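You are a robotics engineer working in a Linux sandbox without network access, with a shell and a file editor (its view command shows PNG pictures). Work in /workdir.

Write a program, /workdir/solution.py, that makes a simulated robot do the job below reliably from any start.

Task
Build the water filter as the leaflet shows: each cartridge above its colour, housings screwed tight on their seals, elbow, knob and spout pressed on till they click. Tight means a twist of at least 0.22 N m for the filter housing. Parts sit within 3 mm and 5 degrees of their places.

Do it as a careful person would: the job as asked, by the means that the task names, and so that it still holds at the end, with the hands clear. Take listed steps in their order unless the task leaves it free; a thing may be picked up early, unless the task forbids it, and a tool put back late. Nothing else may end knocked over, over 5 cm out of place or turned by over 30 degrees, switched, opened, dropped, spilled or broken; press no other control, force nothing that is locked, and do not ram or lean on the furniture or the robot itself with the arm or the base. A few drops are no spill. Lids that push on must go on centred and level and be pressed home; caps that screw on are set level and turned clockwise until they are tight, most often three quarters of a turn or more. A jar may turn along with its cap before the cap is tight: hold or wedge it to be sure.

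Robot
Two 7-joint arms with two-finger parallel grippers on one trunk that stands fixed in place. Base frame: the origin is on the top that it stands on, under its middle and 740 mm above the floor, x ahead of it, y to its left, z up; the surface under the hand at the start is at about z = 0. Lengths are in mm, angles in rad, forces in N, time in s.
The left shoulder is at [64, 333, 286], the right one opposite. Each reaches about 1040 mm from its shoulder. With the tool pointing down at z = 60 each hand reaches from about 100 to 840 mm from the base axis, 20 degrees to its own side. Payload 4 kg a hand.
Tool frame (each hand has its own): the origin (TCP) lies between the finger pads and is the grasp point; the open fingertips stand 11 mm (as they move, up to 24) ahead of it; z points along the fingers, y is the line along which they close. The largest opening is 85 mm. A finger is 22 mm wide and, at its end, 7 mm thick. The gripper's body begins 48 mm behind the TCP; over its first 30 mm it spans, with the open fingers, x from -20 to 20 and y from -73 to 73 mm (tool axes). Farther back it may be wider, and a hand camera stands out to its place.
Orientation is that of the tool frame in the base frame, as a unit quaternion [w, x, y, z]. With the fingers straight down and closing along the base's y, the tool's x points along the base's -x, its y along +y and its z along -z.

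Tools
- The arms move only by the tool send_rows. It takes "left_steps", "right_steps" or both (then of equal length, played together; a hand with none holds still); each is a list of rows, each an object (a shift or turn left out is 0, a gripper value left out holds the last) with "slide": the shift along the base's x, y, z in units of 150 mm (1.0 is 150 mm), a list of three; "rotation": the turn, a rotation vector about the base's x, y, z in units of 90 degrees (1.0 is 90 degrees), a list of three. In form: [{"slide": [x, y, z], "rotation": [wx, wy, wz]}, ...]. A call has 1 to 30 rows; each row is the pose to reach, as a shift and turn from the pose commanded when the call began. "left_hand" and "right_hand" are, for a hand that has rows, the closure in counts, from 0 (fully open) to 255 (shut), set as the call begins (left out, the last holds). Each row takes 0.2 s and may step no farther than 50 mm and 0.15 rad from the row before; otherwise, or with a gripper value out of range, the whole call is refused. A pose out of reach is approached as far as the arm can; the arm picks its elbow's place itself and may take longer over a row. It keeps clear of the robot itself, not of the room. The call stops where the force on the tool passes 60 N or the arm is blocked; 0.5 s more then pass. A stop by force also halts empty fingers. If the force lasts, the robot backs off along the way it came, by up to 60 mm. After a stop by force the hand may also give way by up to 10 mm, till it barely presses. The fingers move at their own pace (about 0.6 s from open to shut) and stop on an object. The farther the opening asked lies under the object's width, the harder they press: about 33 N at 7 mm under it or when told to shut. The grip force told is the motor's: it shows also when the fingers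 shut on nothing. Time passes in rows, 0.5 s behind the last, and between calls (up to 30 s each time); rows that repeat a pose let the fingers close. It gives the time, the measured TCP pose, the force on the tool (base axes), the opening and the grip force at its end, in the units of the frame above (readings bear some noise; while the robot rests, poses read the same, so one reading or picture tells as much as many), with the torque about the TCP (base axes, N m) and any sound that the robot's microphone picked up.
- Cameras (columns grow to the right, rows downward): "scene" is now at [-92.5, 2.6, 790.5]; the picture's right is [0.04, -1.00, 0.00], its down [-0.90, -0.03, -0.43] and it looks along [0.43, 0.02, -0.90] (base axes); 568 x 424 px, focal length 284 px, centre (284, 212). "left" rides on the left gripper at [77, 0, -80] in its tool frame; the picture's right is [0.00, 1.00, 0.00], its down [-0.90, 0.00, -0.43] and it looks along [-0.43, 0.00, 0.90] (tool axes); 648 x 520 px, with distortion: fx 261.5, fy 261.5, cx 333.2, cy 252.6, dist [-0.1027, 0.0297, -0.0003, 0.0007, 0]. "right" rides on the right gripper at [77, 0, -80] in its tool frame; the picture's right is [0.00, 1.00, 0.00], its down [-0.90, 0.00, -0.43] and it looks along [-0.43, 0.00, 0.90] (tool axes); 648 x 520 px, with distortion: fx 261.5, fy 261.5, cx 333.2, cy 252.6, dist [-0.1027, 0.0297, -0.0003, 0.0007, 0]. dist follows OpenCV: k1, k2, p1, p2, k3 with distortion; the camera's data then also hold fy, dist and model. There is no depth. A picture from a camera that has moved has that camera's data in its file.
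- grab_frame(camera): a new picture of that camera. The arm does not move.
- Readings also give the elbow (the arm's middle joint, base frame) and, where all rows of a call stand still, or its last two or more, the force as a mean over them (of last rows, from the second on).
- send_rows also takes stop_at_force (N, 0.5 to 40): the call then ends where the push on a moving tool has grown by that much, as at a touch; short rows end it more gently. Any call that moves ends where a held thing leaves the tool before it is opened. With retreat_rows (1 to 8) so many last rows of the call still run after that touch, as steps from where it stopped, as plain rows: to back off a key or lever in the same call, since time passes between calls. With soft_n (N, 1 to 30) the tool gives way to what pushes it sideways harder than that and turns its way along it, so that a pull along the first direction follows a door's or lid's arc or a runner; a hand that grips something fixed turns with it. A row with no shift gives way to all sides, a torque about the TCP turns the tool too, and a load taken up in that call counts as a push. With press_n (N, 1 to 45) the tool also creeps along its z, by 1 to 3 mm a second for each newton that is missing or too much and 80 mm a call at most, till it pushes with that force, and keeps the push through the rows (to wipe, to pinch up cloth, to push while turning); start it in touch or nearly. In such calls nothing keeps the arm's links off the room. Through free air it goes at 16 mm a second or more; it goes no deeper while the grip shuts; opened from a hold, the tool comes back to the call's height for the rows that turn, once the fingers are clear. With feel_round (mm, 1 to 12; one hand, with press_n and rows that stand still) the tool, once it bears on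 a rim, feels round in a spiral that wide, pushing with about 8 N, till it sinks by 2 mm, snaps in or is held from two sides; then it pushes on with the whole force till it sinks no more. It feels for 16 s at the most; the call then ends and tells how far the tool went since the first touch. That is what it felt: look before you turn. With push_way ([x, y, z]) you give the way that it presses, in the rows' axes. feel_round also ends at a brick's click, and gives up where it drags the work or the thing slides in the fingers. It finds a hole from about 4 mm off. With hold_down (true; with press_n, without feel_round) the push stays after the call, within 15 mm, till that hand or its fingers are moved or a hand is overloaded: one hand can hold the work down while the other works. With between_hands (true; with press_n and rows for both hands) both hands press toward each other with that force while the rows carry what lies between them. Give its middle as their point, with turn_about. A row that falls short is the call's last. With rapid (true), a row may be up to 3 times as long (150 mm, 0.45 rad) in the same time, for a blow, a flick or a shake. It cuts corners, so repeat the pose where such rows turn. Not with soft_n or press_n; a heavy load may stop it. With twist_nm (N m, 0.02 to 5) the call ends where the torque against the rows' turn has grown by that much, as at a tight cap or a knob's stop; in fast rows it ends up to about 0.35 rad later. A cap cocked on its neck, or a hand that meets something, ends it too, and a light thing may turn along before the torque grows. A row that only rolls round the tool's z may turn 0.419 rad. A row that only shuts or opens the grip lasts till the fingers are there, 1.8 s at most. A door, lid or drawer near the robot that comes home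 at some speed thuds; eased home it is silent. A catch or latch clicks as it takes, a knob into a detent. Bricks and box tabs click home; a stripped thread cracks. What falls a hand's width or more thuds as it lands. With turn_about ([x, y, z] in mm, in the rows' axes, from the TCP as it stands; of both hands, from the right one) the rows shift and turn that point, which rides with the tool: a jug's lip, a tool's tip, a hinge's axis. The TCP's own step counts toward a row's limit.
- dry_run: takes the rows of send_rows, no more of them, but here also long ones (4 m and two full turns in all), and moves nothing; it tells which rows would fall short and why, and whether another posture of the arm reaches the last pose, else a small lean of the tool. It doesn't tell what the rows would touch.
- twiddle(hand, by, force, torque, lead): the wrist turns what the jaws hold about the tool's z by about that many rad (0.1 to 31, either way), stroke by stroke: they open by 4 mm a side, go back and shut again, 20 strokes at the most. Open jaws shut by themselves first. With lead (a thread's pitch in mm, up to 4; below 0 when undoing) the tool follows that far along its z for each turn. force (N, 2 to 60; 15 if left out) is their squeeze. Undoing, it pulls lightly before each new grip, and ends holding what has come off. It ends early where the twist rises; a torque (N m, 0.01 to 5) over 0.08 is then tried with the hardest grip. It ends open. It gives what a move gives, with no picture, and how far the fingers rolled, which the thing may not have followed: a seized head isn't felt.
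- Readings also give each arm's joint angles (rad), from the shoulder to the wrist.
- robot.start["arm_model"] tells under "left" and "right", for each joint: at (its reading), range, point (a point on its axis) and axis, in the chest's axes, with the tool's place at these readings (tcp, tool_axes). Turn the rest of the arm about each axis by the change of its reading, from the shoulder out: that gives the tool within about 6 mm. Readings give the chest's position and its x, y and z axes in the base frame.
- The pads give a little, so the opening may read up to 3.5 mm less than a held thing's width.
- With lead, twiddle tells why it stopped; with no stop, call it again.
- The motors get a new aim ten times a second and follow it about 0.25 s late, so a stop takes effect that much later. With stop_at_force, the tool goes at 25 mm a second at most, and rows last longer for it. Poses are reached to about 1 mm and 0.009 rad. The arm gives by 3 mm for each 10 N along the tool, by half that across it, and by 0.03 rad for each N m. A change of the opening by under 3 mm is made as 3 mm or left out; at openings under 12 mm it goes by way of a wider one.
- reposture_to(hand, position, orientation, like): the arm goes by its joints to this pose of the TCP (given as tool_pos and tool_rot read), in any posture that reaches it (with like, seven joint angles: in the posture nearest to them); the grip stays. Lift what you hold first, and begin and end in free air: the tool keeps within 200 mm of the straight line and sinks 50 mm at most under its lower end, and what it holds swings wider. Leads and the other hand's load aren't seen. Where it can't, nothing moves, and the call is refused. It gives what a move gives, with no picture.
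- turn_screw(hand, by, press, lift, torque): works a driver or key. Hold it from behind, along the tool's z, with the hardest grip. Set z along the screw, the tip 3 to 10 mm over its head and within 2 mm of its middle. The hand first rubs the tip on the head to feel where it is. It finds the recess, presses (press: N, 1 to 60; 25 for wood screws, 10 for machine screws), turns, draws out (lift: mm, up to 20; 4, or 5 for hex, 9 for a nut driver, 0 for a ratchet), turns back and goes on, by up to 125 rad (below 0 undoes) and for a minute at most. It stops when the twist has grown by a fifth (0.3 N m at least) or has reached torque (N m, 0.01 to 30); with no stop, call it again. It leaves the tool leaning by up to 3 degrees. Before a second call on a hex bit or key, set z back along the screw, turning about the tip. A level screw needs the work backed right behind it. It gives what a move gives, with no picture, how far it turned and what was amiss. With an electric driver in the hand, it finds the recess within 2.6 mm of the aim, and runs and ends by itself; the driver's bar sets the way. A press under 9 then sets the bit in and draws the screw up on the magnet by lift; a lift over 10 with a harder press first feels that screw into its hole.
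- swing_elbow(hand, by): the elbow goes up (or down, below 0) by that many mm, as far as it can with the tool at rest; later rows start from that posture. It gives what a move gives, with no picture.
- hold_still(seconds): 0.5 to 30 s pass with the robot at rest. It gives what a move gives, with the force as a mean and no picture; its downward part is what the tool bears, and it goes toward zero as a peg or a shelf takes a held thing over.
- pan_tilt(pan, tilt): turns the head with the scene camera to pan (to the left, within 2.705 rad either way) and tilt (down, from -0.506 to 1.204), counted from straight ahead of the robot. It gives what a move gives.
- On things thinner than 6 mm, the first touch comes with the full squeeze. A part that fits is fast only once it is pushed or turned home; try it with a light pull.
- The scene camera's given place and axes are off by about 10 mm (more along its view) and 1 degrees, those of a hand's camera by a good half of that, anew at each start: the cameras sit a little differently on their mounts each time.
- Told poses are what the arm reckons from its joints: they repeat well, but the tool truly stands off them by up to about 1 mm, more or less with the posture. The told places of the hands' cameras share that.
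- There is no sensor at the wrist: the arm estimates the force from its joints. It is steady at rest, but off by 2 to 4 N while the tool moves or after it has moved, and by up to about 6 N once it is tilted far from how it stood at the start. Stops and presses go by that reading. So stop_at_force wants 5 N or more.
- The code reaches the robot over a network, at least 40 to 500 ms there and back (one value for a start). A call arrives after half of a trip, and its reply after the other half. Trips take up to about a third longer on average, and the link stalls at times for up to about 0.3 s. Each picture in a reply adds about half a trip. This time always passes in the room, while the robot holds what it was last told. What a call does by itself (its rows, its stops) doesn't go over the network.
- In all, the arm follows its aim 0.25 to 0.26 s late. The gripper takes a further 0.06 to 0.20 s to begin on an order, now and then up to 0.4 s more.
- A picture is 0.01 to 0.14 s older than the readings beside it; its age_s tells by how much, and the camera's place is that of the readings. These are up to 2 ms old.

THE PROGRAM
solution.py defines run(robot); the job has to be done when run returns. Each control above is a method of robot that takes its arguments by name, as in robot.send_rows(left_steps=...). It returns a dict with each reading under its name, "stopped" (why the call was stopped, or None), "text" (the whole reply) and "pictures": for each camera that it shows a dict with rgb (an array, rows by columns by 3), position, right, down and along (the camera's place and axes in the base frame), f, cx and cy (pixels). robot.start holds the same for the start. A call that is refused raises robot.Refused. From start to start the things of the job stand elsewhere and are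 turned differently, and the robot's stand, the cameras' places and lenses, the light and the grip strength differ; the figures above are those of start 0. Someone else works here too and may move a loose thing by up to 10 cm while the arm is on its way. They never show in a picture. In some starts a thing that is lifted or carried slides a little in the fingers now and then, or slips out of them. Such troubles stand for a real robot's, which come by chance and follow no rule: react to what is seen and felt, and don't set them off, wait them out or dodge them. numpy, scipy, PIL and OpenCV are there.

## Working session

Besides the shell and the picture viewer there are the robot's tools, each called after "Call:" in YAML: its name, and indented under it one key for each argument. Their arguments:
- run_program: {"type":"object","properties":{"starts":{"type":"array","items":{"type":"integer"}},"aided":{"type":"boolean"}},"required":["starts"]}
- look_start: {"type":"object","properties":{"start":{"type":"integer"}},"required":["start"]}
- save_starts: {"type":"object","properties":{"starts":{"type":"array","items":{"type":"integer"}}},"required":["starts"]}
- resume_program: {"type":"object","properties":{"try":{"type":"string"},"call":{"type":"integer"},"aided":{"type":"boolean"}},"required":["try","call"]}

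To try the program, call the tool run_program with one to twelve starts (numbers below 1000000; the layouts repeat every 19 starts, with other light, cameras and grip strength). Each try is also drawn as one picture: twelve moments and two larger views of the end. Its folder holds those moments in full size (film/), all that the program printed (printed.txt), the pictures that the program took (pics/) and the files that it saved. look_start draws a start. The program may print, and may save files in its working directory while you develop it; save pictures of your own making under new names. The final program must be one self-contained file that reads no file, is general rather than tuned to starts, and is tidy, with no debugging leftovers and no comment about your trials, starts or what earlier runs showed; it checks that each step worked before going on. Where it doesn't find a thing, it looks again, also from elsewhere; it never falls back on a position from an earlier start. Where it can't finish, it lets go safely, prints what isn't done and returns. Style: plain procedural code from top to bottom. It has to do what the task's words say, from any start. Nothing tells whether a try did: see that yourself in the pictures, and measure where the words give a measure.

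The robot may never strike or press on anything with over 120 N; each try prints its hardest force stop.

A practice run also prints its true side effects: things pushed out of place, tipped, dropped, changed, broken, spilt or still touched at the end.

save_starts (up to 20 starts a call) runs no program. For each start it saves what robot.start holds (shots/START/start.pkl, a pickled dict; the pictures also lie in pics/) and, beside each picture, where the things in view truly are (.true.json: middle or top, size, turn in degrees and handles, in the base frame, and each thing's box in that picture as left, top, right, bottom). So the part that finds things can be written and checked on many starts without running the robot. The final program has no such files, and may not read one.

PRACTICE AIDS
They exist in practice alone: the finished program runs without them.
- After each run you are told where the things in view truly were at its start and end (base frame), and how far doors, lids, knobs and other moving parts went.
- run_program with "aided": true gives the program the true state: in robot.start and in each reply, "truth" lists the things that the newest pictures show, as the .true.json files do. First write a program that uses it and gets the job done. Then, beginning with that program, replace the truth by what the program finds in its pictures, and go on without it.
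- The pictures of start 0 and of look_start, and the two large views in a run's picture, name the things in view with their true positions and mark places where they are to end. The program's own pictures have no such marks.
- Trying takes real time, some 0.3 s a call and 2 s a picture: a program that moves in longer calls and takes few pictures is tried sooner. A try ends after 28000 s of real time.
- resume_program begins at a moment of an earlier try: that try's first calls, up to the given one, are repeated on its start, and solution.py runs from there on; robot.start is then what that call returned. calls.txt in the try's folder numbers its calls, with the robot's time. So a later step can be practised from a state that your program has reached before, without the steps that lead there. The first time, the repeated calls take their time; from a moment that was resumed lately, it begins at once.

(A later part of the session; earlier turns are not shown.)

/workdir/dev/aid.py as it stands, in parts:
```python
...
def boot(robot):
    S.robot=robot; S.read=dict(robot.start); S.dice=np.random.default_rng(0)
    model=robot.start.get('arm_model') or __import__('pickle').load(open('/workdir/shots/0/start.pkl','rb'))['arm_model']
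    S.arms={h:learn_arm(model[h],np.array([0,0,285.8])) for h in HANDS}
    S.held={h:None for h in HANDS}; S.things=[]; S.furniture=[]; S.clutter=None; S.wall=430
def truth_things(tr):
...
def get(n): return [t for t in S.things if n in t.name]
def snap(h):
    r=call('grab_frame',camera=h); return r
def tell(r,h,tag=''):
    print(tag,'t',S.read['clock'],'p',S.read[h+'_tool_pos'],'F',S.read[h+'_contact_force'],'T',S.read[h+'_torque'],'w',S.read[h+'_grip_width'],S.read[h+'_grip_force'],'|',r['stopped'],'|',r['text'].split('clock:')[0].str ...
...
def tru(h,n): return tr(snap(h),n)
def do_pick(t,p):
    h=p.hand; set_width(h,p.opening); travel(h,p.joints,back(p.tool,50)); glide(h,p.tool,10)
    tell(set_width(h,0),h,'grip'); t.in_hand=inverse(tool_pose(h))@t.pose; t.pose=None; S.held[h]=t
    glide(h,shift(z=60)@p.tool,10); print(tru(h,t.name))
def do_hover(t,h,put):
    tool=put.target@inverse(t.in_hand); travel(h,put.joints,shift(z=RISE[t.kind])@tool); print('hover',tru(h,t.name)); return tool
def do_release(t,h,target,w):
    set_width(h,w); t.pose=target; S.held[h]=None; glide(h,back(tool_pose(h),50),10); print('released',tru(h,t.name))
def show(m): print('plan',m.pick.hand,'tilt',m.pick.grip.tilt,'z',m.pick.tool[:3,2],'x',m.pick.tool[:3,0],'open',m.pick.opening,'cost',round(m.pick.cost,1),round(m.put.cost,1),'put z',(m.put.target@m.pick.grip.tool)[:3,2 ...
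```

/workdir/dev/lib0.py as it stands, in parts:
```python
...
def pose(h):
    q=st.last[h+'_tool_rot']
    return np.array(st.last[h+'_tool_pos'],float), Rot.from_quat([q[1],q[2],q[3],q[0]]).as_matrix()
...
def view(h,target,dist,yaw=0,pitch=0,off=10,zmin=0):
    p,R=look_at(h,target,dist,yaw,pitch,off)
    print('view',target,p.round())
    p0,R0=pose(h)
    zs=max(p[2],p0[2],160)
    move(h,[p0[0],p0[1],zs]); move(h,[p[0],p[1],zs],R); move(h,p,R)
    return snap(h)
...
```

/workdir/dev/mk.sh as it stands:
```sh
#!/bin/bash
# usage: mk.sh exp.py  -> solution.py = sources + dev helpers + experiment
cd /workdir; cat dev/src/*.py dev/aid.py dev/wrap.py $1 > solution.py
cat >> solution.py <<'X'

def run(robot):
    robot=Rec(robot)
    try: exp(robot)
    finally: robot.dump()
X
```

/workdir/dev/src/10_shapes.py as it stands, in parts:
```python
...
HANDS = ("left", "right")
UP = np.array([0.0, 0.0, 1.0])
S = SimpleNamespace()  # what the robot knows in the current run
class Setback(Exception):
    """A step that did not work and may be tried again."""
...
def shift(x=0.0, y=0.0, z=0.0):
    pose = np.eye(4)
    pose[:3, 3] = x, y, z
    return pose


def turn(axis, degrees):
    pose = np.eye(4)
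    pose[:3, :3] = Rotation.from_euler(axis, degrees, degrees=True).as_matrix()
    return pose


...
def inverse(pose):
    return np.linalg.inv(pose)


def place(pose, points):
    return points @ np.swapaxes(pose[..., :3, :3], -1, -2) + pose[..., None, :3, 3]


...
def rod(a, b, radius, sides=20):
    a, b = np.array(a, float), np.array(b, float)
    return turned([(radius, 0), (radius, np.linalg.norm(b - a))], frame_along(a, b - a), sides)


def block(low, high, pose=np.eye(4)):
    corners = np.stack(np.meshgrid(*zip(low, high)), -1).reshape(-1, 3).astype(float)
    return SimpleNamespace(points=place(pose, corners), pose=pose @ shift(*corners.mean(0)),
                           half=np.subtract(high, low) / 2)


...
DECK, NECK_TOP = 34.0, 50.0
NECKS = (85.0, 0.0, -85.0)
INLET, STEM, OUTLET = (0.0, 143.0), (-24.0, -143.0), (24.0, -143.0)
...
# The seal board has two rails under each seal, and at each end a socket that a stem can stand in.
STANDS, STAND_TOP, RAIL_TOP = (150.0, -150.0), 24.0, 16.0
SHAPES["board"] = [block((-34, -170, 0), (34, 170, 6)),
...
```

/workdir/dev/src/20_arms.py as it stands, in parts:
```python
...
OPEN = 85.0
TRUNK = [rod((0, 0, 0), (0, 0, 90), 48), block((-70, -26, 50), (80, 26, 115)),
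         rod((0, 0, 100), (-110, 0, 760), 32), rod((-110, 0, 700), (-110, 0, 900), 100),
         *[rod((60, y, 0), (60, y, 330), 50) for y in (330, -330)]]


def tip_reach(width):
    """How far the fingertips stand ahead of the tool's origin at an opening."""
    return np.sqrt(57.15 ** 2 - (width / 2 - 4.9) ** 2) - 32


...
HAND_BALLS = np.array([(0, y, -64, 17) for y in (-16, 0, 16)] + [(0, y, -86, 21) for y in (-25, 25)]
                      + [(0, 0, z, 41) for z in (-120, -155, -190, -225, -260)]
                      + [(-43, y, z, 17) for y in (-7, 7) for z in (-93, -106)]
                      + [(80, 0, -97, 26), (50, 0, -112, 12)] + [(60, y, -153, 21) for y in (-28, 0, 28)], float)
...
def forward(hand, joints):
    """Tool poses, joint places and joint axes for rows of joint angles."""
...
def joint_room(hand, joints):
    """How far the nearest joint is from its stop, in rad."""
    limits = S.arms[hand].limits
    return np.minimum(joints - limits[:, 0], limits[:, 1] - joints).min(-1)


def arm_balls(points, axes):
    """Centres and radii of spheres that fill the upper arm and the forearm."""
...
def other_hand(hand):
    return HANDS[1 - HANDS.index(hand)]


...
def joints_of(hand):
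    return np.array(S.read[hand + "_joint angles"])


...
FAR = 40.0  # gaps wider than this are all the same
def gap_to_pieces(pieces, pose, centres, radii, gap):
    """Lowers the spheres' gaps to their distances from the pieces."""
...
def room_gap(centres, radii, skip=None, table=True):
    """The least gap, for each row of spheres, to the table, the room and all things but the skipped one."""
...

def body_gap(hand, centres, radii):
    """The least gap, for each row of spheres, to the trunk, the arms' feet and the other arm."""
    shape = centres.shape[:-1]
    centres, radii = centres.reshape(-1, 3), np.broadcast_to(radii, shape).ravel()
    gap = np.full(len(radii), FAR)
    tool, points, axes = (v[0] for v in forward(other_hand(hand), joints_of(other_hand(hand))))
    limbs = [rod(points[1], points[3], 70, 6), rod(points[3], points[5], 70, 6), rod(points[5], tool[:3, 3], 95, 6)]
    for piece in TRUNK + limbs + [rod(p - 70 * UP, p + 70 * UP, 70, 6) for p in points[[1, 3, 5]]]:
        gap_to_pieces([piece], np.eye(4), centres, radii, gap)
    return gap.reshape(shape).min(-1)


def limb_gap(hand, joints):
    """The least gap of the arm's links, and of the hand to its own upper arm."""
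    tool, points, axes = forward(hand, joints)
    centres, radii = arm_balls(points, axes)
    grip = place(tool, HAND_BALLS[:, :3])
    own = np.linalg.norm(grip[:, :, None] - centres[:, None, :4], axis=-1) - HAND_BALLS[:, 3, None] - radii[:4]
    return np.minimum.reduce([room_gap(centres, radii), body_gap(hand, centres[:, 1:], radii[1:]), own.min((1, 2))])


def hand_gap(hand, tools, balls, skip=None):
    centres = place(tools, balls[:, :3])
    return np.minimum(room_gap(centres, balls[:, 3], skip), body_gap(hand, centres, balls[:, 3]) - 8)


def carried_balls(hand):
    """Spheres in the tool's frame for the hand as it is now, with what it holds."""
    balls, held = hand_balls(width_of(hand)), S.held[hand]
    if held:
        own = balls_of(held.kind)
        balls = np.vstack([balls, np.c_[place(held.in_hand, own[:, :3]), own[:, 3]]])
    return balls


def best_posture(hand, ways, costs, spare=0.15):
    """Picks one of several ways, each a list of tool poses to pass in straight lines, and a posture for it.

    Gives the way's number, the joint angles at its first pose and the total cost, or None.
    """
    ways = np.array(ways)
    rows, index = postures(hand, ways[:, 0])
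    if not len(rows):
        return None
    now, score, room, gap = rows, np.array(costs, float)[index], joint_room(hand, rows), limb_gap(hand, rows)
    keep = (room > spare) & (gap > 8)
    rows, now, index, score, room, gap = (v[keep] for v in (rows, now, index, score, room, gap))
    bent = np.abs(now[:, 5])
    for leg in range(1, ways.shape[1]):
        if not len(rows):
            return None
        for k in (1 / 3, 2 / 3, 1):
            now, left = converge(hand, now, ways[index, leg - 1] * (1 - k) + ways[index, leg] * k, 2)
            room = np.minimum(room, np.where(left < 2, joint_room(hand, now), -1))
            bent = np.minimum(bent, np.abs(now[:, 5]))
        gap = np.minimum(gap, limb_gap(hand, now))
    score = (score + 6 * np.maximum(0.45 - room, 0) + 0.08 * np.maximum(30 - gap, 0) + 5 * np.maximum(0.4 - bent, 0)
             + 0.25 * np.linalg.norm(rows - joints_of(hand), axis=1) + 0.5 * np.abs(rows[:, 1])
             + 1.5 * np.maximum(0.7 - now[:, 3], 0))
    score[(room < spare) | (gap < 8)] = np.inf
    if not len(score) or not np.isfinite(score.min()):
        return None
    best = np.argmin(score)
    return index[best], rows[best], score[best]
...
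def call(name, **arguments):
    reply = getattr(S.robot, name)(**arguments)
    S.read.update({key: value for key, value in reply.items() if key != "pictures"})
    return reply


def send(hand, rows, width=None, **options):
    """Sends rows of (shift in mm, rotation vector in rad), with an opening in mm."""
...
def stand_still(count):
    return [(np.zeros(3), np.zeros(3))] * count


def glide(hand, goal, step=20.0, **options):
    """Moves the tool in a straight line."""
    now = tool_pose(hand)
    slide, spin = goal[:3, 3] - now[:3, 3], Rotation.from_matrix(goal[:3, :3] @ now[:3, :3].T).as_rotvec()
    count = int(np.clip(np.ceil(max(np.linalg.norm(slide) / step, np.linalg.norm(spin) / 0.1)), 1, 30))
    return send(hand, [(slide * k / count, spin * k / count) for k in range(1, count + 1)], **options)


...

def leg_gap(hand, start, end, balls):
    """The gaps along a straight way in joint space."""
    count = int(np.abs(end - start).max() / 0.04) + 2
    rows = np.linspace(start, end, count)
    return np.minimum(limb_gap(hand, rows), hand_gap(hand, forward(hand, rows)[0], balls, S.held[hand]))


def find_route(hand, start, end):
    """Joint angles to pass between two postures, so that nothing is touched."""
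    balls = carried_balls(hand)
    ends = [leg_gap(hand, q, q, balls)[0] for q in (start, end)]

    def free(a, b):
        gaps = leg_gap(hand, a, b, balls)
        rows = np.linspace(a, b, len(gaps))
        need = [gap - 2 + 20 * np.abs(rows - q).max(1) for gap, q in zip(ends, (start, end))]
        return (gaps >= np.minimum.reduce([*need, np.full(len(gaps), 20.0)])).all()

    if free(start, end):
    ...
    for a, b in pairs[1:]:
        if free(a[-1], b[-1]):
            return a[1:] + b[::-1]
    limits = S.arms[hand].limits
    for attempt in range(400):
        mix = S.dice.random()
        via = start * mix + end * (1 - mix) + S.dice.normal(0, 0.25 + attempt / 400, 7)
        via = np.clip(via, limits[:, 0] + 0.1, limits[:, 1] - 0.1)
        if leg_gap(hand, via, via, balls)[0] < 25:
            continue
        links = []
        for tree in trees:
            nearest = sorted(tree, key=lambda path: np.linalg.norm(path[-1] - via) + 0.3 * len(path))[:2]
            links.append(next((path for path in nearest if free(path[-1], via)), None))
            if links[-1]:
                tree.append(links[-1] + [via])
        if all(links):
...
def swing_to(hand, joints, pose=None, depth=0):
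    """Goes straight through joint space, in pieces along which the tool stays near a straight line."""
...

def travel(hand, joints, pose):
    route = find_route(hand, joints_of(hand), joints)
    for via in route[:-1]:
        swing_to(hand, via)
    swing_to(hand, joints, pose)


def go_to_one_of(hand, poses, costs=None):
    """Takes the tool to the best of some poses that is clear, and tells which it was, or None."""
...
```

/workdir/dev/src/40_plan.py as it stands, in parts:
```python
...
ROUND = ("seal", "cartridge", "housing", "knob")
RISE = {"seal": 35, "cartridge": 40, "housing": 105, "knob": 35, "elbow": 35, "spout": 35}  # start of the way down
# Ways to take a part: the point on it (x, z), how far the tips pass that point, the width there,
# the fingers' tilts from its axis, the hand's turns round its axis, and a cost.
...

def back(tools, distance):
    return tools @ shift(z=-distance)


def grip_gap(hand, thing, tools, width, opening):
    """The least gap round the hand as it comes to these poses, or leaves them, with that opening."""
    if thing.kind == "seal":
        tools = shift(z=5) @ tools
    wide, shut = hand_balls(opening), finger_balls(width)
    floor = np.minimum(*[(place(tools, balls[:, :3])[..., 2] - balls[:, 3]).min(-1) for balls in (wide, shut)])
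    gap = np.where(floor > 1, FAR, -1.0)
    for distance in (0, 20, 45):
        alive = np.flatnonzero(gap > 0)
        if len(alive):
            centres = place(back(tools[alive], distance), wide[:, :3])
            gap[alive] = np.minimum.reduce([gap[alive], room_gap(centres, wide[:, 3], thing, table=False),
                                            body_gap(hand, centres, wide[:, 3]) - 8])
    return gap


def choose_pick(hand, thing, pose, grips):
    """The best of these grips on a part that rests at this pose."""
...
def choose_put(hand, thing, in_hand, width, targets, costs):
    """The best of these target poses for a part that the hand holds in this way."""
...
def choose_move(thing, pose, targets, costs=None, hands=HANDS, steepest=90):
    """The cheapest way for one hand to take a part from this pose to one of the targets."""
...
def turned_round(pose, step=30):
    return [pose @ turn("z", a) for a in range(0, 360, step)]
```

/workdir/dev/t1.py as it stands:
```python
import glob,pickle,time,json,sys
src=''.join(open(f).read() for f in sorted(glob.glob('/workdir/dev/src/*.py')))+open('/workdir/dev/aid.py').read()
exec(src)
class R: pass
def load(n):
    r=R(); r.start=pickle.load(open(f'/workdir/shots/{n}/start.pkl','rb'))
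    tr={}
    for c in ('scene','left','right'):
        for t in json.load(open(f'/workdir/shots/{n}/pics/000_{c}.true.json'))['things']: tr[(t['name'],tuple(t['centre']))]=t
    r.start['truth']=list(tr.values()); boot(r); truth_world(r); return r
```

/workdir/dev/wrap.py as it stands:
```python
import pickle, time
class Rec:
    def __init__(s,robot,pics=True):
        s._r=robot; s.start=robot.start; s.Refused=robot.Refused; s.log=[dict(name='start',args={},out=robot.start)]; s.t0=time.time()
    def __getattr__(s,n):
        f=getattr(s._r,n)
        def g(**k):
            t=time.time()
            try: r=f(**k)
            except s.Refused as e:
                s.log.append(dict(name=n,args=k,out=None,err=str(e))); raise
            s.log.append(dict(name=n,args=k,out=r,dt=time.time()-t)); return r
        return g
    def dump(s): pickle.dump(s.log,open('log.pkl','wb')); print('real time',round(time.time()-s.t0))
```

```bash
cd /workdir; python3 - <<'E'
import re
p='dev/src/20_arms.py'; s=open(p).read()
s=s.replace('''TRUNK = [rod((0, 0, 0), (0, 0, 90), 48), block((-70, -26, 50), (80, 26, 115)),
         rod((0, 0, 100), (-110, 0, 760), 32), rod((-110, 0, 700), (-110, 0, 900), 100),
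         *[rod((60, y, 0), (60, y, 330), 50) for y in (330, -330)]]''','''TRUNK = [rod((0, 0, 0), (0, 0, 90), 50), block((-100, -27, 86), (73, 27, 110)),
         rod((0, 0, 100), (-110, 0, 760), 32), rod((-110, 0, 700), (-110, 0, 900), 100),
         *[rod((60, y, 0), (60, y, 330), 54) for y in (330, -330)]]''')
s=s.replace("body_gap(hand, centres, balls[:, 3]) - 8)","body_gap(hand, centres, balls[:, 3]))")
open(p,'w').write(s)
p='dev/src/40_plan.py'; s=open(p).read()
s=s.replace("body_gap(hand, centres, wide[:, 3]) - 8])","body_gap(hand, centres, wide[:, 3])])")
a=s.index('# Ways to take'); b=s.index('def back(')
s=s[:a]+'''# Ways to take a part: the point on it (x, z), its width there, how far that point lies from the pads' middle
# and from their tips, the fingers' tilts from its axis, the hand's turns round its axis, and a cost.
ALL_ROUND, ACROSS, ASKEW = tuple(range(0, 360, 30)), (90, 270), (75, 105, 255, 285)
TAKES = {
    "seal": [((0, 2.5), 5, 0, 2.2, (0,), ALL_ROUND, 0)],
    "cartridge": [((0, 68), 33, 0, 14, (0, 20), ALL_ROUND, 0), ((0, 60), 33, 0, 10, (40, 55, 70, 90), ALL_ROUND, 0)],
    "housing": [((0, 76), 49, 0, 13, (0,), ALL_ROUND, 0), ((0, 62), 49, 0, 12, (35, 45, 60, 75), ALL_ROUND + ASKEW, 0),
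                ((0, 48), 49, 0, 13, (90,), ALL_ROUND + ASKEW, 0)],
    "knob": [((0, 14), 26, 0, 8, (0, 20), ALL_ROUND, 0), ((0, 13), 26, 2, 5, (45, 60), ALL_ROUND, 0.5),
             ((0, 12), 26, 0, 8, (90,), ALL_ROUND, 1)],
    "elbow": [((8.75, 32.5), 34.5, 0, 12, (0,), ACROSS, 0), ((0, 30), 17, 0, 10, (0,), (0, 180), 0.5),
              ((8.75, 32.5), 34.5, 6, 4.5, (45, 65), ACROSS, 0), ((8.75, 32.5), 34.5, 0, 6.5, (90,), ACROSS, 0)],
    "spout": [((0, 28), 22, 4, 5.5, (45,), ACROSS, 0), ((0, 28), 22, 2, 5.5, (60,), ACROSS, 0),
              ((0, 28), 22, 0, 6.5, (75,), ACROSS, 0), ((0, 28), 22, 0, 9, (90,), ACROSS, 0),
              ((0, 30), 22, 0, 8, (50, 70), (0, 30, 60, 120, 150, 210, 240, 300, 330), 1)],
}


def grip_families(kind):
    """Lists of grips; those in one list differ only by a turn round a round part's axis."""
    families = []
    for (x, z), width, aside, bite, tilts, turns, cost in TAKES[kind]:
        for tilt in tilts:
            for flip in (0, 180) if tilt or kind == "seal" else (0,):
                hold = (shift(y=22.5 if kind == "seal" else 0) @ turn("y", 180 - tilt)
                        @ shift(aside, 0, bite - tip_reach(width)) @ turn("z", flip))
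                grips = [SimpleNamespace(tool=shift(x, 0, z) @ turn("z", a) @ hold, width=width, tilt=tilt,
                                         cost=cost + tilt / 45) for a in turns]
                families += [grips] if kind in ROUND else [[grip] for grip in grips]
    return sorted(families, key=lambda grips: grips[0].cost)


'''+s[b:]
open(p,'w').write(s)
E
cat > /tmp/t.py <<'E'
exec(open('/workdir/dev/t1.py').read())
load(0); B=S.base.pose
for h,q in (('left',[0,0.1,0,0.3,0,0.3,0]),('right',[0,0.1,0,0.3,0,0.3,0])): S.read[h+'_joint angles']=q
for t in S.things:
    if t.kind in TAKES:
        tg={'seal':turned_round(B@shift(0,0,51)),'cartridge':turned_round(B@shift(0,0,34)),'housing':turned_round(B@shift(0,0,40)),'knob':turned_round(B@shift(*STEM,38)),'elbow':turned_round(get('board')[0].pose@shift(0,150,11)),'spout':[B@shift(*OUTLET,37)@turn('z',180)]}[t.kind]
        t0=time.time(); m=choose_move(t,t.pose,tg); print(t.name,t.pose[:3,3],round(time.time()-t0,1),end=' '); show(m)
        if not m:
          for gs in grip_families(t.kind):
            tools=t.pose@np.array([g.tool for g in gs]); ok=(tools[:,2,2]<.1)&(abs(tools[:,2,1])<.3)
            if ok.any(): print('  ',gs[0].tilt,grip_gap('right',t,tools[ok],gs[0].width,gs[0].width+9),[bool(choose_pick(h,t,t.pose,gs)) for h in HANDS])
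E
python3 /tmp/t.py
```

```text
housing seal [253.  78.  16.] 1.2 plan right tilt 0 z [-0. -0. -1.] x [ 0.5   0.87 -0.  ] open 18.0 cost 2.2 1.9 put z [-0. -0. -1.]
sediment cartridge [ 411. -310.    0.] 0.5 plan right tilt 0 z [-0.  0. -1.] x [ 1. -0. -0.] open 57.0 cost 1.0 0.7 put z [-0. -0. -1.]
housing seal [254.  -7.  16.] 1.3 plan left tilt 0 z [ 0. -0. -1.] x [ 0.5  -0.87  0.  ] open 18.0 cost 2.1 1.8 put z [ 0. -0. -1.]
carbon cartridge [97. 16.  0.] 1.6 plan right tilt 20 z [-0.34  0.   -0.94] x [ 0.94 -0.   -0.34] open 57.0 cost 1.3 0.8 put z [-0.3   0.17 -0.94]
housing seal [255. -92.  16.] 1.3 plan left tilt 0 z [ 0. -0. -1.] x [ 0.5  -0.87  0.  ] open 18.0 cost 2.2 1.8 put z [ 0. -0. -1.]
mineral cartridge [ 263. -244.    0.] 0.5 plan left tilt 0 z [-0.  0. -1.] x [ 0.5  -0.87 -0.  ] open 57.0 cost 0.9 0.7 put z [-0.  0. -1.]
filter housing [391.06 372.6   27.61] 0.8 no plan
   0 [-1. -1.] [False, False]
   35 [-15.39 -11.71 -54.09] [False, False]
   35 [-1. -1. -1.] [False, False]
   45 [-12.87 -16.49 -62.02] [False, False]
   45 [-17.51 -14.05 -62.02] [False, False]
   60 [ -1.59 -26.88 -17.59] [False, False]
   60 [-15.52 -26.88 -43.13] [False, False]
   75 [  0.33 -36.08  11.25] [True, False]
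   75 [  0.33 -36.08 -11.29] [False, False]
   90 [ -0.99 -41.11  18.78] [True, False]
   90 [ -0.99 -41.11  11.63] [True, False]
filter housing [352.98 215.73  27.61] 1.2 plan right tilt 90 z [ 0.01 -0.03 -1.  ] x [-0.17  0.98 -0.03] open 73.0 cost 3.0 3.9 put z [ 0.87 -0.5   0.  ]
filter housing [242.21 257.14  27.61] 0.7 plan right tilt 90 z [ 0.   -0.03 -1.  ] x [-0.07  1.   -0.03] open 73.0 cost 3.0 3.9 put z [ 0.87 -0.5   0.  ]
inlet elbow [169.25 -70.75   8.5 ] 1.4 plan right tilt 45 z [-0.26 -0.66 -0.71] x [-0.26 -0.66  0.71] open 58.5 cost 3.0 2.1 put z [ 0.71  0.01 -0.71]
valve knob [ 473. -189.    0.] 0.8 plan left tilt 0 z [-0.  0. -1.] x [ 1. -0. -0.] open 50.0 cost 1.0 0.8 put z [-0.  0. -1.]
swivel spout [ 430.   -188.09   12.4 ] 0.6 no plan
   45 [-15.51] [False, False]
   45 [-15.51] [False, False]
   60 [-14.19] [False, False]
   60 [-2.33] [False, False]
   75 [7.32] [False, True]
   75 [-7.21] [False, False]
   90 [12.78] [True, True]
   90 [12.78] [True, True]
```

```bash
cd /workdir; cat >> dev/aid.py <<'E'
def refresh(cams=('scene','left','right')):
    for c in cams:
        for u in truth_things(snap(c)['truth']):
            cand=[t for t in S.things if t.name==u.name and t.pose is not None]
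            if not cand: continue
            d=[np.linalg.norm(t.pose[:3,3]-u.pose[:3,3]) for t in cand]
            if len(cand)==1 or min(d)<40: cand[int(np.argmin(d))].pose=u.pose
def start_truth(n):
    import json
    tr={}
    for c in ('scene','left','right'):
        for t in json.load(open(f'/workdir/shots/{n}/pics/000_{c}.true.json'))['things']: tr[(t['name'],tuple(t['centre']))]=t
    S.things=truth_things(list(tr.values())); S.base=get('filter base')[0]; S.wall=S.base.pose[1,3]+430
def park(h):
    s=1 if h=='left' else -1
    go_to_one_of(h,[shift(300,s*280,750)@turn('y',90+a)@turn('z',b) for a in (0,30) for b in (0,180)])
E
cat > dev/e4.py <<'E'
def exp(robot):
    boot(robot); start_truth(0); B=S.base.pose
    for i,t in enumerate(sorted(get('housing seal'),key=lambda t:-t.pose[1,3])): t.pose=B@shift(0,NECKS[i],DECK)
    get('sediment')[0].pose=B@shift(0,85,DECK)
    park('left')
    for i,(name,off) in ((1,('carbon',(0,2))),(2,('mineral',(3,0)))):
        t=get(name)[0]; goal=B@shift(off[0],NECKS[i]+off[1],DECK)
        m=choose_move(t,t.pose,turned_round(goal),hands=['right']); show(m); h='right'
        do_pick(t,m.pick); tool=do_hover(t,h,m.put)
        glide(h,shift(z=22)@tool)
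        tell(glide(h,shift(z=-4)@tool,2,stop_at_force=8),h,'down'); print(tru(h,name))
        if S.read[h+'_tool_pos'][2]>tool[2,3]+3: tell(send(h,stand_still(10),press_n=12,feel_round=5,push_way=[0,0,-1]),h,'feel'); print(tru(h,name))
        do_release(t,h,goal,46)
    t=sorted(get('filter housing'),key=lambda t:t.pose[1,3])[0]; goal=B@shift(2,NECKS[0],DECK+5)
    m=choose_move(t,t.pose,turned_round(goal),hands=['right']); show(m)
    do_pick(t,m.pick); tool=do_hover(t,h,m.put)
    glide(h,shift(z=22)@tool,10); print(tru(h,t.name))
    tell(glide(h,shift(z=-4)@tool,2,stop_at_force=8),h,'down'); print(tru(h,t.name))
    do_release(t,h,goal,62); snap('scene')
E
bash dev/mk.sh dev/e4.py; tail -3 runs/010_start0/calls.txt
```

```text
50 86.5 s send_rows
51 86.9 s grab_frame
52 88.6 s send_rows
```

Call:
resume_program:
  try: "010_start0"
  call: 52
  aided: true

```text
start 0: the program crashed; ended at 158 s after 35 calls; force stops 0; side effects: none; picture: runs/012_start0/film.png
truly, at the start (base frame, mm): housing seal middle [253.0, 78.0, 19.0], turned -89.0 degrees; sediment cartridge middle [411.0, -310.0, 40.0], turned 155.0 degrees; housing seal middle [254.0, -7.0, 19.0], turned -89.0 degrees; carbon cartridge middle [97.0, 16.0, 40.0], turned 74.0 degrees; housing seal middle [255.0, -92.0, 19.0], turned -89.0 degrees; mineral cartridge middle [263.0, -244.0, 40.0], turned -15.0 degrees; filter housing middle [437.0, 371.0, 26.0], turned -2.0 degrees; filter housing middle [345.0, 261.0, 26.0], turned 100.0 degrees; filter housing middle [239.0, 303.0, 26.0], turned 94.0 degrees; inlet elbow middle [169.0, -48.0, 8.0], turned 158.0 degrees; valve knob middle [473.0, -189.0, 12.0], turned 31.0 degrees; swivel spout middle [452.0, -253.0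, 9.0], turned -77.0 degrees; filter base middle [365.0, 10.0, 25.0], turned -90.0 degrees; seal board middle [254.0, -7.0, 12.0], turned -89.0 degrees; filter leaflet middle [610.0, 123.0, 133.0], turned -87.0 degrees; tap cover middle [400.0, -385.0, 19.0], turned -90.0 degrees
truly, at the end (base frame, mm): housing seal middle [364.0, 95.0, 37.0], turned -92.0 degrees; sediment cartridge middle [365.0, 95.0, 74.0], turned -160.0 degrees; housing seal middle [364.0, 9.0, 37.0], turned -91.0 degrees; carbon cartridge middle [365.0, 11.0, 74.0], turned 134.0 degrees; housing seal middle [366.0, -74.0, 37.0], turned -90.0 degrees; mineral cartridge middle [365.0, -75.0, 74.0], turned 15.0 degrees; filter housing middle [437.0, 371.0, 26.0], turned -2.0 degrees; filter housing middle [345.0, 261.0, 26.0], turned 100.0 degrees; filter housing middle [239.0, 303.0, 26.0], turned 94.0 degrees; inlet elbow middle [169.0, -48.0, 8.0], turned 158.0 degrees; valve knob middle [473.0, -189.0, 12.0], turned 31.0 degrees; swivel spout middle [452.0, -253.0, 9.0], turned -77.0 degrees; filter base middle [365.0, 10.0, 25.0], turned -90.0 degrees; seal board middle [254.0, -7.0, 12.0], turned -89.0 degrees; filter leaflet middle [610.0, 123.0, 133.0], turned -87.0 degrees; tap cover middle [400.0, -385.0, 19.0], turned -90.0 degrees
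plan right tilt 20 z [-0.34  0.   -0.94] x [ 0.94 -0.   -0.34] open 57.0 cost 1.2 0.6 put z [-0.17 -0.3  -0.94]
grip t 105.9 p [100.2, 15.9, 77.3] F [-0.1, -0.4, -1.0] T [-0.04, 0.2, 0.21] w 33.5 32.8 | None |  []
[([97.0, 15.0, 100.0], 73.0, 0, [60.0, 140.0])]
hover [([365.0, 11.0, 114.0], 134.0, 0, [74.0, 154.0])]
down t 121.0 p [366.7, 14.2, 111.3] F [0.9, -1.5, 0.0] T [0.12, 0.21, 0.06] w 33.5 32.2 | stopped in row 14 (right hand): the force on the tool changed by as much as was asked; the commanded pose now lies on the row's line, as far along as the tool got |  []
[([365.0, 11.0, 74.0], 134.0, 0, [34.0, 114.0])]
released [([365.0, 11.0, 74.0], 134.0, 0, [34.0, 114.0])]
plan right tilt 20 z [-0.3  -0.17 -0.94] x [ 0.81  0.47 -0.34] open 57.0 cost 1.8 0.5 put z [-0.17 -0.3  -0.94]
grip t 136.4 p [265.5, -241.7, 77.2] F [0.6, 0.2, 0.6] T [-0.12, 0.12, 0.05] w 33.5 33.1 | None |  []
[([263.0, -244.0, 100.0], -15.0, 1, [60.0, 140.0])]
hover [([368.0, -75.0, 114.0], 15.0, 0, [73.0, 154.0])]
down t 147.8 p [369.4, -71.6, 127.1] F [-0.6, -0.8, 0.8] T [0.13, 0.06, 0.02] w 33.5 32.7 | stopped in row 6 (right hand): the force on the tool changed by as much as was asked; the commanded pose now lies on the row's line, as far along as the tool got |  []
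[([368.0, -75.0, 90.0], 15.0, 0, [50.0, 130.0])]
feel t 153.9 p [367.4, -70.3, 111.4] F [0.2, -0.3, 0.5] T [-0.1, 0.24, 0.0] w 33.5 33.2 | stopped in row 10 (right hand): it sank and bears again, or is held from two sides; the commanded pose is now the measured one |  []
[([366.0, -74.0, 74.0], 15.0, 1, [34.0, 115.0])]
released [([365.0, -75.0, 74.0], 15.0, 0, [34.0, 114.0])]
no plan
real time 35
Traceback (most recent call last):
  File "solution.py", line 729, in run
    try: exp(robot)
         ~~~^^^^^^^
  File "solution.py", line 722, in exp
    do_pick(t,m.pick); tool=do_hover(t,h,m.put)
              ^^^^^^
AttributeError: 'NoneType' object has no attribute 'pick'
```

```bash
cd /workdir; cat >> dev/src/40_plan.py <<'E'
def free_spots(thing, count=3):
    """Places on the table, apart from each other, with room all round and in easy reach."""
    x, y = (v.ravel() for v in np.meshgrid(np.arange(130, 520, 15.0), S.base.pose[1, 3] + np.arange(-400, 360, 15.0)))
    room = np.full(len(x), np.inf)
    for z in (5, 40, 110):
        centres = np.c_[x, y, np.full(len(x), z)][:, None]
        gaps = [np.minimum(room_gap(centres, r, thing, table=False), trunk_gap(centres, r + 40)) for r in (0, FAR)]
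        room = np.minimum(room, np.where(gaps[0] < FAR, gaps[0], FAR + gaps[1]))
    reach = np.array([np.hypot(x - 60, y - side) for side in (330, -330)])
    score = (room - 0.15 * np.maximum(reach - 620, 0).sum(0) - 0.2 * np.maximum(330 - reach, 0).sum(0)
             - 0.02 * np.linalg.norm(np.c_[x, y] - S.base.pose[:2, 3], axis=1))
    score[room < 45] = -np.inf
    spots = []
    while len(spots) < count and np.isfinite(score.max()):
        best = np.argmax(score)
        spots.append(shift(x[best], y[best]))
        score[np.hypot(x - x[best], y - y[best]) < 110] = -np.inf
    return spots


def lying(kind, side=1):
    """How a part lies on the table, with its middle over the origin and its top end towards x."""
    middle, height, pitch = LYING[kind]
    return shift(z=height) @ turn("y", 90 + pitch) @ turn("z", 90 * side) @ shift(z=-middle)


def rests(thing):
    """Where a part can be left between two grips: upright places, then lying ones. Each is a list of like poses."""
    spots = free_spots(thing)
    if thing.kind in ROUND:
        upright = [turned_round(spot) for spot in spots]
    else:
        taken = [other.pose[:3, 3] for other in S.things if other.pose is not None and other is not thing]
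        stands = [S.board.pose @ shift(0, y, STAND_TOP - STEM_LENGTH) for y in STANDS]
        upright = [[pose] for stand in stands for pose in turned_round(stand, 45)
                   if all(np.linalg.norm(stand[:3, 3] - point) > 15 for point in taken)]
    flat = [] if thing.kind == "seal" else [pose @ lying(thing.kind) for spot in spots for pose in turned_round(spot, 45)]
    return upright, [[pose @ turn("z", a) for a in ((0, 180) if thing.kind in ROUND else (0,))] for pose in flat]


def plan_next_move(thing, goals):
    """The first move on the cheapest way to one of the goals, by way of up to three resting places."""
    best = choose_move(thing, thing.pose, goals, steepest=STEEPEST[thing.kind])
    if best:
        best.last = True
    upright, flat = rests(thing)
    targets, costs, steepest = goals, np.zeros(len(goals)), STEEPEST[thing.kind]
    for level, places in enumerate((upright + flat * (thing.kind not in ROUND), flat, upright + flat), 1):
        if best and best.cost < 9 * level + 3:
            break
        onward = []
        for poses in sorted(places, key=lambda poses: S.dice.random())[:24]:
            move = len(onward) < 6 and choose_move(thing, poses[0], targets, costs, steepest=steepest)
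            if move:
                onward.append((poses, move.cost + 5))
        if not onward:
            continue
        targets = [pose for poses, _ in onward for pose in poses]
        costs, steepest = np.array([cost for poses, cost in onward for _ in poses]), 90
        move = choose_move(thing, thing.pose, targets, costs)
        if move and (not best or move.cost < best.cost):
            best, best.last = move, False
    if not best:
        raise Setback(f"no grip found for the {thing.name}")
    return best


E
python3 - <<'E'
p='/workdir/dev/src/40_plan.py'; s=open(p).read()
s=s.replace('''# Ways to take''','''STEEPEST = {"seal": 0, "cartridge": 55, "housing": 0, "knob": 20, "elbow": 0, "spout": 75}  # tilt of the last grip
LYING = {"cartridge": (40, 16.3, 0), "housing": (46, 26, 1.9), "knob": (11.5, 13.2, 0),  # middle, its height, pitch
         "elbow": (21, 8.5, 0), "spout": (60, 9.4, 4)}
# Ways to take''')
s=s.replace("            best, best.last = move, False","            move.last, best = False, move")
open(p,'w').write(s)
p='/workdir/dev/src/10_shapes.py'; s=open(p).read()
s=s.replace("STANDS, STAND_TOP, RAIL_TOP = (150.0, -150.0), 24.0, 16.0","STANDS, STAND_TOP, RAIL_TOP, STEM_LENGTH = (150.0, -150.0), 24.0, 16.0, 13.0")
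open(p,'w').write(s)
p='/workdir/dev/src/20_arms.py'; s=open(p).read()
a=s.index('def body_gap'); b=s.index('def limb_gap')
s=s[:a]+'''def trunk_gap(centres, radii, limbs=()):
    """The least gap, for each row of spheres, to the trunk, the arms' feet and these limbs."""
    shape = centres.shape[:-1]
    centres, radii = centres.reshape(-1, 3), np.broadcast_to(radii, shape).ravel()
    gap = np.full(len(radii), FAR)
    for piece in (*TRUNK, *limbs):
        gap_to_pieces([piece], np.eye(4), centres, radii, gap)
    return gap.reshape(shape).min(-1)


def body_gap(hand, centres, radii):
    """The least gap, for each row of spheres, to the trunk and the other arm."""
    joints = joints_of(other_hand(hand))
    if S.limbs[0] != (hand, *joints):
        tool, points, _ = (v[0] for v in forward(other_hand(hand), joints))
        ends = [*points[[1, 3, 5]], tool[:3, 3]]
        S.limbs = ((hand, *joints), [rod(a, b, radius, 6) for a, b, radius in zip(ends, ends[1:], (75, 75, 105))]
                   + [rod(point - 75 * UP, point + 75 * UP, 75, 6) for point in ends[:3]])
    return trunk_gap(centres, radii, S.limbs[1])


'''+s[b:]
open(p,'w').write(s)
p='/workdir/dev/aid.py'; s=open(p).read()
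s=s.replace("S.wall=430","S.wall=430; S.limbs=(None,None)").replace("S.base=get('filter base')[0];","S.base=get('filter base')[0]; S.board=get('seal board')[0];")
open(p,'w').write(s)
E
cat > dev/e4.py <<'E'
def setup(robot):
    boot(robot); start_truth(0); B=S.base.pose
    for i,t in enumerate(sorted(get('housing seal'),key=lambda t:-t.pose[1,3])): t.pose=B@shift(0,NECKS[i],DECK)
    for i,n in enumerate(('sediment','carbon','mineral')): get(n)[0].pose=B@shift(0,NECKS[i],DECK)
    return B
def stage(t,goals):
    while True:
        t0=time.time(); m=plan_next_move(t,goals); show(m); print('took',round(time.time()-t0,1),m.last,m.put.target[:3,3],m.put.target[:3,2]); h=m.pick.hand
        if S.read[other_hand(h)+'_tool_pos'][2]<600: park(other_hand(h))
        do_pick(t,m.pick); tool=do_hover(t,h,m.put)
        if m.last: return h,tool,m
        glide(h,shift(z=18)@tool,10); tell(glide(h,shift(z=-4)@tool,2,stop_at_force=8),h,'down'); print(tru(h,t.name))
        do_release(t,h,m.put.target,m.pick.grip.width+12); refresh([h])
def exp(robot):
    B=setup(robot)
    t=sorted(get('filter housing'),key=lambda t:t.pose[1,3])[0]; goal=B@shift(2,NECKS[0],DECK+5)
    h,tool,m=stage(t,turned_round(goal))
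    glide(h,shift(z=22)@tool,10); print(tru(h,t.name))
    tell(glide(h,shift(z=-4)@tool,2,stop_at_force=8),h,'down'); print(tru(h,t.name))
E
bash dev/mk.sh dev/e4.py; tail -3 runs/012_start0/calls.txt
```

```text
85 155.7 s send_rows
86 157.7 s send_rows
87 158.0 s grab_frame
```

Call:
resume_program:
  try: "012_start0"
  call: 87
  aided: true

```text
start 0: the program crashed; ended at 158 s after 0 calls; force stops 0; side effects: none; picture: runs/013_start0/film.png
truly, at the start (base frame, mm): housing seal middle [253.0, 78.0, 19.0], turned -89.0 degrees; sediment cartridge middle [411.0, -310.0, 40.0], turned 155.0 degrees; housing seal middle [254.0, -7.0, 19.0], turned -89.0 degrees; carbon cartridge middle [97.0, 16.0, 40.0], turned 74.0 degrees; housing seal middle [255.0, -92.0, 19.0], turned -89.0 degrees; mineral cartridge middle [263.0, -244.0, 40.0], turned -15.0 degrees; filter housing middle [437.0, 371.0, 26.0], turned -2.0 degrees; filter housing middle [345.0, 261.0, 26.0], turned 100.0 degrees; filter housing middle [239.0, 303.0, 26.0], turned 94.0 degrees; inlet elbow middle [169.0, -48.0, 8.0], turned 158.0 degrees; valve knob middle [473.0, -189.0, 12.0], turned 31.0 degrees; swivel spout middle [452.0, -253.0, 9.0], turned -77.0 degrees; filter base middle [365.0, 10.0, 25.0], turned -90.0 degrees; seal board middle [254.0, -7.0, 12.0], turned -89.0 degrees; filter leaflet middle [610.0, 123.0, 133.0], turned -87.0 degrees; tap cover middle [400.0, -385.0, 19.0], turned -90.0 degrees
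truly, at the end (base frame, mm): housing seal middle [364.0, 95.0, 37.0], turned -92.0 degrees; sediment cartridge middle [365.0, 95.0, 74.0], turned -160.0 degrees; housing seal middle [364.0, 9.0, 37.0], turned -91.0 degrees; carbon cartridge middle [365.0, 11.0, 74.0], turned 134.0 degrees; housing seal middle [366.0, -74.0, 37.0], turned -90.0 degrees; mineral cartridge middle [365.0, -75.0, 74.0], turned 15.0 degrees; filter housing middle [437.0, 371.0, 26.0], turned -2.0 degrees; filter housing middle [345.0, 261.0, 26.0], turned 100.0 degrees; filter housing middle [239.0, 303.0, 26.0], turned 94.0 degrees; inlet elbow middle [169.0, -48.0, 8.0], turned 158.0 degrees; valve knob middle [473.0, -189.0, 12.0], turned 31.0 degrees; swivel spout middle [452.0, -253.0, 9.0], turned -77.0 degrees; filter base middle [365.0, 10.0, 25.0], turned -90.0 degrees; seal board middle [254.0, -7.0, 12.0], turned -89.0 degrees; filter leaflet middle [610.0, 123.0, 133.0], turned -87.0 degrees; tap cover middle [400.0, -385.0, 19.0], turned -90.0 degrees
real time 3
Traceback (most recent call last):
  File "solution.py", line 808, in run
    try: exp(robot)
         ~~~^^^^^^^
  File "solution.py", line 802, in exp
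    h,tool,m=stage(t,turned_round(goal))
             ~~~~~^^^^^^^^^^^^^^^^^^^^^^
  File "solution.py", line 793, in stage
    t0=time.time(); m=plan_next_move(t,goals); show(m); print('took',round(time.time()-t0,1),m.last,m.put.target[:3,3],m.put.target[:3,2]); h=m.pick.hand
                      ~~~~~~~~~~~~~~^^^^^^^^^
  File "solution.py", line 706, in plan_next_move
    raise Setback(f"no grip found for the {thing.name}")
<run_path>.Setback: no grip found for the filter housing
```

```bash
cd /workdir; cat > /tmp/t.py <<'E'
exec(open('/workdir/dev/t1.py').read())
exec(open('/workdir/dev/e4.py').read())
r=R(); r.start=pickle.load(open('/workdir/runs/013_start0/log.pkl','rb'))[0]['out']; B=setup(r)
print(S.read['left_tool_pos'],S.read['left_joint angles'])
t=sorted(get('filter housing'),key=lambda t:t.pose[1,3])[0]; goal=B@shift(2,NECKS[0],DECK+5)
sp=free_spots(t); print([s[:2,3] for s in sp])
for s in sp:
    show(choose_move(t,s,turned_round(goal),steepest=0)); show(choose_move(t,t.pose,turned_round(s)))
for gs in grip_families('housing'):
    print(gs[0].tilt,[round(p.cost,1) if p else None for p in [choose_pick(h,t,t.pose,gs) for h in HANDS]],[round(p.cost,1) if p else None for p in [choose_put(h,t,inverse(gs[0].tool),49,turned_round(sp[0]),np.zeros(12)) for h in HANDS]])
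E
python3 /tmp/t.py
```

```text
[403.3, 364.2, 308.9] [0.974, 0.737, 1.95, 1.777, -0.679, 1.662, -2.124]
[array([385., 255.]), array([ 340., -240.]), array([ 475., -120.])]
no plan
no plan
no plan
no plan
no plan
no plan
0 [None, None] [np.float64(1.3), None]
35 [None, None] [np.float64(1.8), np.float64(0.9)]
35 [None, None] [np.float64(2.8), np.float64(0.8)]
45 [None, None] [None, np.float64(0.9)]
45 [None, None] [None, np.float64(0.9)]
60 [None, None] [None, np.float64(0.9)]
60 [None, None] [None, np.float64(1.1)]
75 [None, None] [None, None]
75 [None, None] [None, np.float64(3.0)]
90 [np.float64(4.4), None] [None, None]
90 [np.float64(3.9), None] [None, None]
```

```bash
cd /workdir; python3 - <<'E'
p='/workdir/dev/src/20_arms.py'; s=open(p).read()
a=s.index('def body_gap'); b=s.index('def carried_balls')
s=s[:a]+'''def limbs_of(hand):
    """Rods that cover an arm as it stands now."""
    tool, points, _ = (v[0] for v in forward(hand, joints_of(hand)))
    ends = [*points[[1, 3, 5]], tool[:3, 3]]
    return ([rod(a, b, radius, 6) for a, b, radius in zip(ends, ends[1:], (70, 70, 100))]
            + [rod(point - 70 * UP, point + 70 * UP, 70, 6) for point in ends[:3]])


def limb_gap(hand, joints, others):
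    """The least gap of the arm's links, and of the hand to its own upper arm."""
    tool, points, axes = forward(hand, joints)
    centres, radii = arm_balls(points, axes)
    grip = place(tool, HAND_BALLS[:, :3])
    own = np.linalg.norm(grip[:, :, None] - centres[:, None, :4], axis=-1) - HAND_BALLS[:, 3, None] - radii[:4]
    return np.minimum.reduce([room_gap(centres, radii), trunk_gap(centres[:, 1:], radii[1:], others), own.min((1, 2))])


def hand_gap(tools, balls, others):
    centres = place(tools, balls[:, :3])
    return np.minimum(room_gap(centres, balls[:, 3]), trunk_gap(centres, balls[:, 3], others))


'''+s[b:]
s=s.replace('''

def tip_reach''','''BESIDE = {hand: [rod((60, y, 250), (60, y, 1000), 72)] for hand, y in zip(HANDS, (-330, 330))}  # the other arm, parked


def tip_reach''',1)
s=s.replace("limb_gap(hand, rows)\n    keep","limb_gap(hand, rows, BESIDE[hand])\n    keep").replace("now, score, room, gap = rows, np.array(costs, float)[index], joint_room(hand, rows), limb_gap(hand, rows, BESIDE[hand])","now, score = rows, np.array(costs, float)[index]\n    room, gap = joint_room(hand, rows), limb_gap(hand, rows, BESIDE[hand])")
s=s.replace("limb_gap(hand, now))","limb_gap(hand, now, BESIDE[hand]))")
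s=s.replace('''def leg_gap(hand, start, end, balls):''','''def leg_gap(hand, start, end, balls, others):''')
s=s.replace("np.minimum(limb_gap(hand, rows), hand_gap(hand, forward(hand, rows)[0], balls, S.held[hand]))","np.minimum(limb_gap(hand, rows, others), hand_gap(forward(hand, rows)[0], balls, others))")
s=s.replace('''    balls = carried_balls(hand)
    ends = [leg_gap(hand, q, q, balls)[0]''','''    balls, others = carried_balls(hand), limbs_of(other_hand(hand))
    ends = [leg_gap(hand, q, q, balls, others)[0]''').replace("leg_gap(hand, a, b, balls)","leg_gap(hand, a, b, balls, others)").replace("leg_gap(hand, via, via, balls)","leg_gap(hand, via, via, balls, others)")
a=s.index('def travel'); 
s=s[:a]+'''def follow_route(hand, joints, pose=None):
    route = find_route(hand, joints_of(hand), joints)
    for via in route[:-1]:
        swing_to(hand, via)
    swing_to(hand, joints, pose)


def park(hand):
    """Raises an arm upright, out of the other arm's way and out of the head's view."""
    now = joints_of(hand)
    if forward(hand, now)[1][0, 5, 2] > 940:
        return
    steps = np.linspace(-2.4, 2.4, 9)
    rows = np.array([[now[0] + a, 0.04 * np.sign(now[1]), now[2] + b, 0.45, now[4], c, now[6]]
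                     for a in steps for b in steps for c in (-0.3, 0.3)])
    rows = np.clip(rows, S.arms[hand].limits[:, 0] + 0.2, S.arms[hand].limits[:, 1] - 0.2)
    others, tools = limbs_of(other_hand(hand)), forward(hand, rows)[0]
    gap = np.minimum(limb_gap(hand, rows, others), hand_gap(tools, carried_balls(hand), others))
    cost = np.linalg.norm(rows - now, axis=1) + 0.3 * np.maximum(30 - gap, 0) + 3 * (tools[:, 0, 3] < 100)
    follow_route(hand, rows[np.argmin(cost)])


def travel(hand, joints, pose):
    park(other_hand(hand))
    follow_route(hand, joints, pose)


def go_to_one_of(hand, poses, costs=None):
    """Takes the tool to the best of some poses that is clear, and tells which it was, or None."""
    poses = np.array(poses)
    costs = np.zeros(len(poses)) if costs is None else np.array(costs, float)
    gaps = hand_gap(poses, carried_balls(hand), BESIDE[hand])
    clear = np.flatnonzero(gaps > 15)
    found = len(clear) and best_posture(hand, poses[clear, None], costs[clear] + 0.03 * (FAR - gaps[clear]))
    if not found:
        return None
    travel(hand, found[1], poses[clear[found[0]]])
    return clear[found[0]]


'''
open(p,'w').write(s)
p='/workdir/dev/src/40_plan.py'; s=open(p).read()
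s=s.replace("body_gap(hand, centres, wide[:, 3])","trunk_gap(centres, wide[:, 3], BESIDE[hand])")
open(p,'w').write(s)
p='/workdir/dev/aid.py'; s=open(p).read()
s=s[:s.index('def park')]
open(p,'w').write(s)
p='/workdir/dev/e4.py'; s=open(p).read()
s=s.replace("        if S.read[other_hand(h)+'_tool_pos'][2]<600: park(other_hand(h))\n","").replace("    B=setup(robot)\n","    B=setup(robot); call('pan_tilt',pan=0.3,tilt=-0.5); snap('scene'); call('pan_tilt',pan=0,tilt=1.13)\n")
open(p,'w').write(s)
E
python3 /tmp/t.py; bash dev/mk.sh dev/e4.py
```

```text
[403.3, 364.2, 308.9] [0.974, 0.737, 1.95, 1.777, -0.679, 1.662, -2.124]
[array([385., 255.]), array([ 340., -240.]), array([ 475., -120.])]
plan right tilt 0 z [-0. -0. -1.] x [ 0.5   0.87 -0.  ] open 73.0 cost 0.8 0.4 put z [-0. -0. -1.]
plan right tilt 75 z [ 0.3  -0.24 -0.92] x [-0.1   0.95 -0.28] open 64.0 cost 6.3 1.6 put z [ 0.93  0.25 -0.26]
plan left tilt 0 z [-0. -0. -1.] x [ 0.  1. -0.] open 73.0 cost 0.9 0.5 put z [ 0. -0. -1.]
plan right tilt 75 z [ 0.3  -0.24 -0.92] x [-0.1   0.95 -0.28] open 64.0 cost 6.3 1.3 put z [-0.25  0.93 -0.26]
plan right tilt 0 z [-0. -0. -1.] x [ 0.87  0.5  -0.  ] open 73.0 cost 0.5 0.4 put z [-0. -0. -1.]
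plan right tilt 75 z [ 0.3  -0.24 -0.92] x [-0.1   0.95 -0.28] open 64.0 cost 6.3 1.3 put z [-0.25  0.93 -0.26]
0 [None, None] [np.float64(1.3), np.float64(0.8)]
35 [None, None] [np.float64(1.1), np.float64(0.9)]
35 [None, None] [np.float64(0.7), np.float64(0.8)]
45 [None, None] [np.float64(1.2), np.float64(0.8)]
45 [None, None] [np.float64(0.7), np.float64(0.9)]
60 [None, None] [np.float64(2.0), np.float64(0.9)]
60 [None, None] [np.float64(1.6), np.float64(1.1)]
75 [None, np.float64(6.8)] [None, None]
75 [None, np.float64(6.3)] [None, np.float64(2.4)]
90 [np.float64(4.4), np.float64(3.2)] [None, None]
90 [np.float64(3.9), np.float64(2.8)] [None, None]
```

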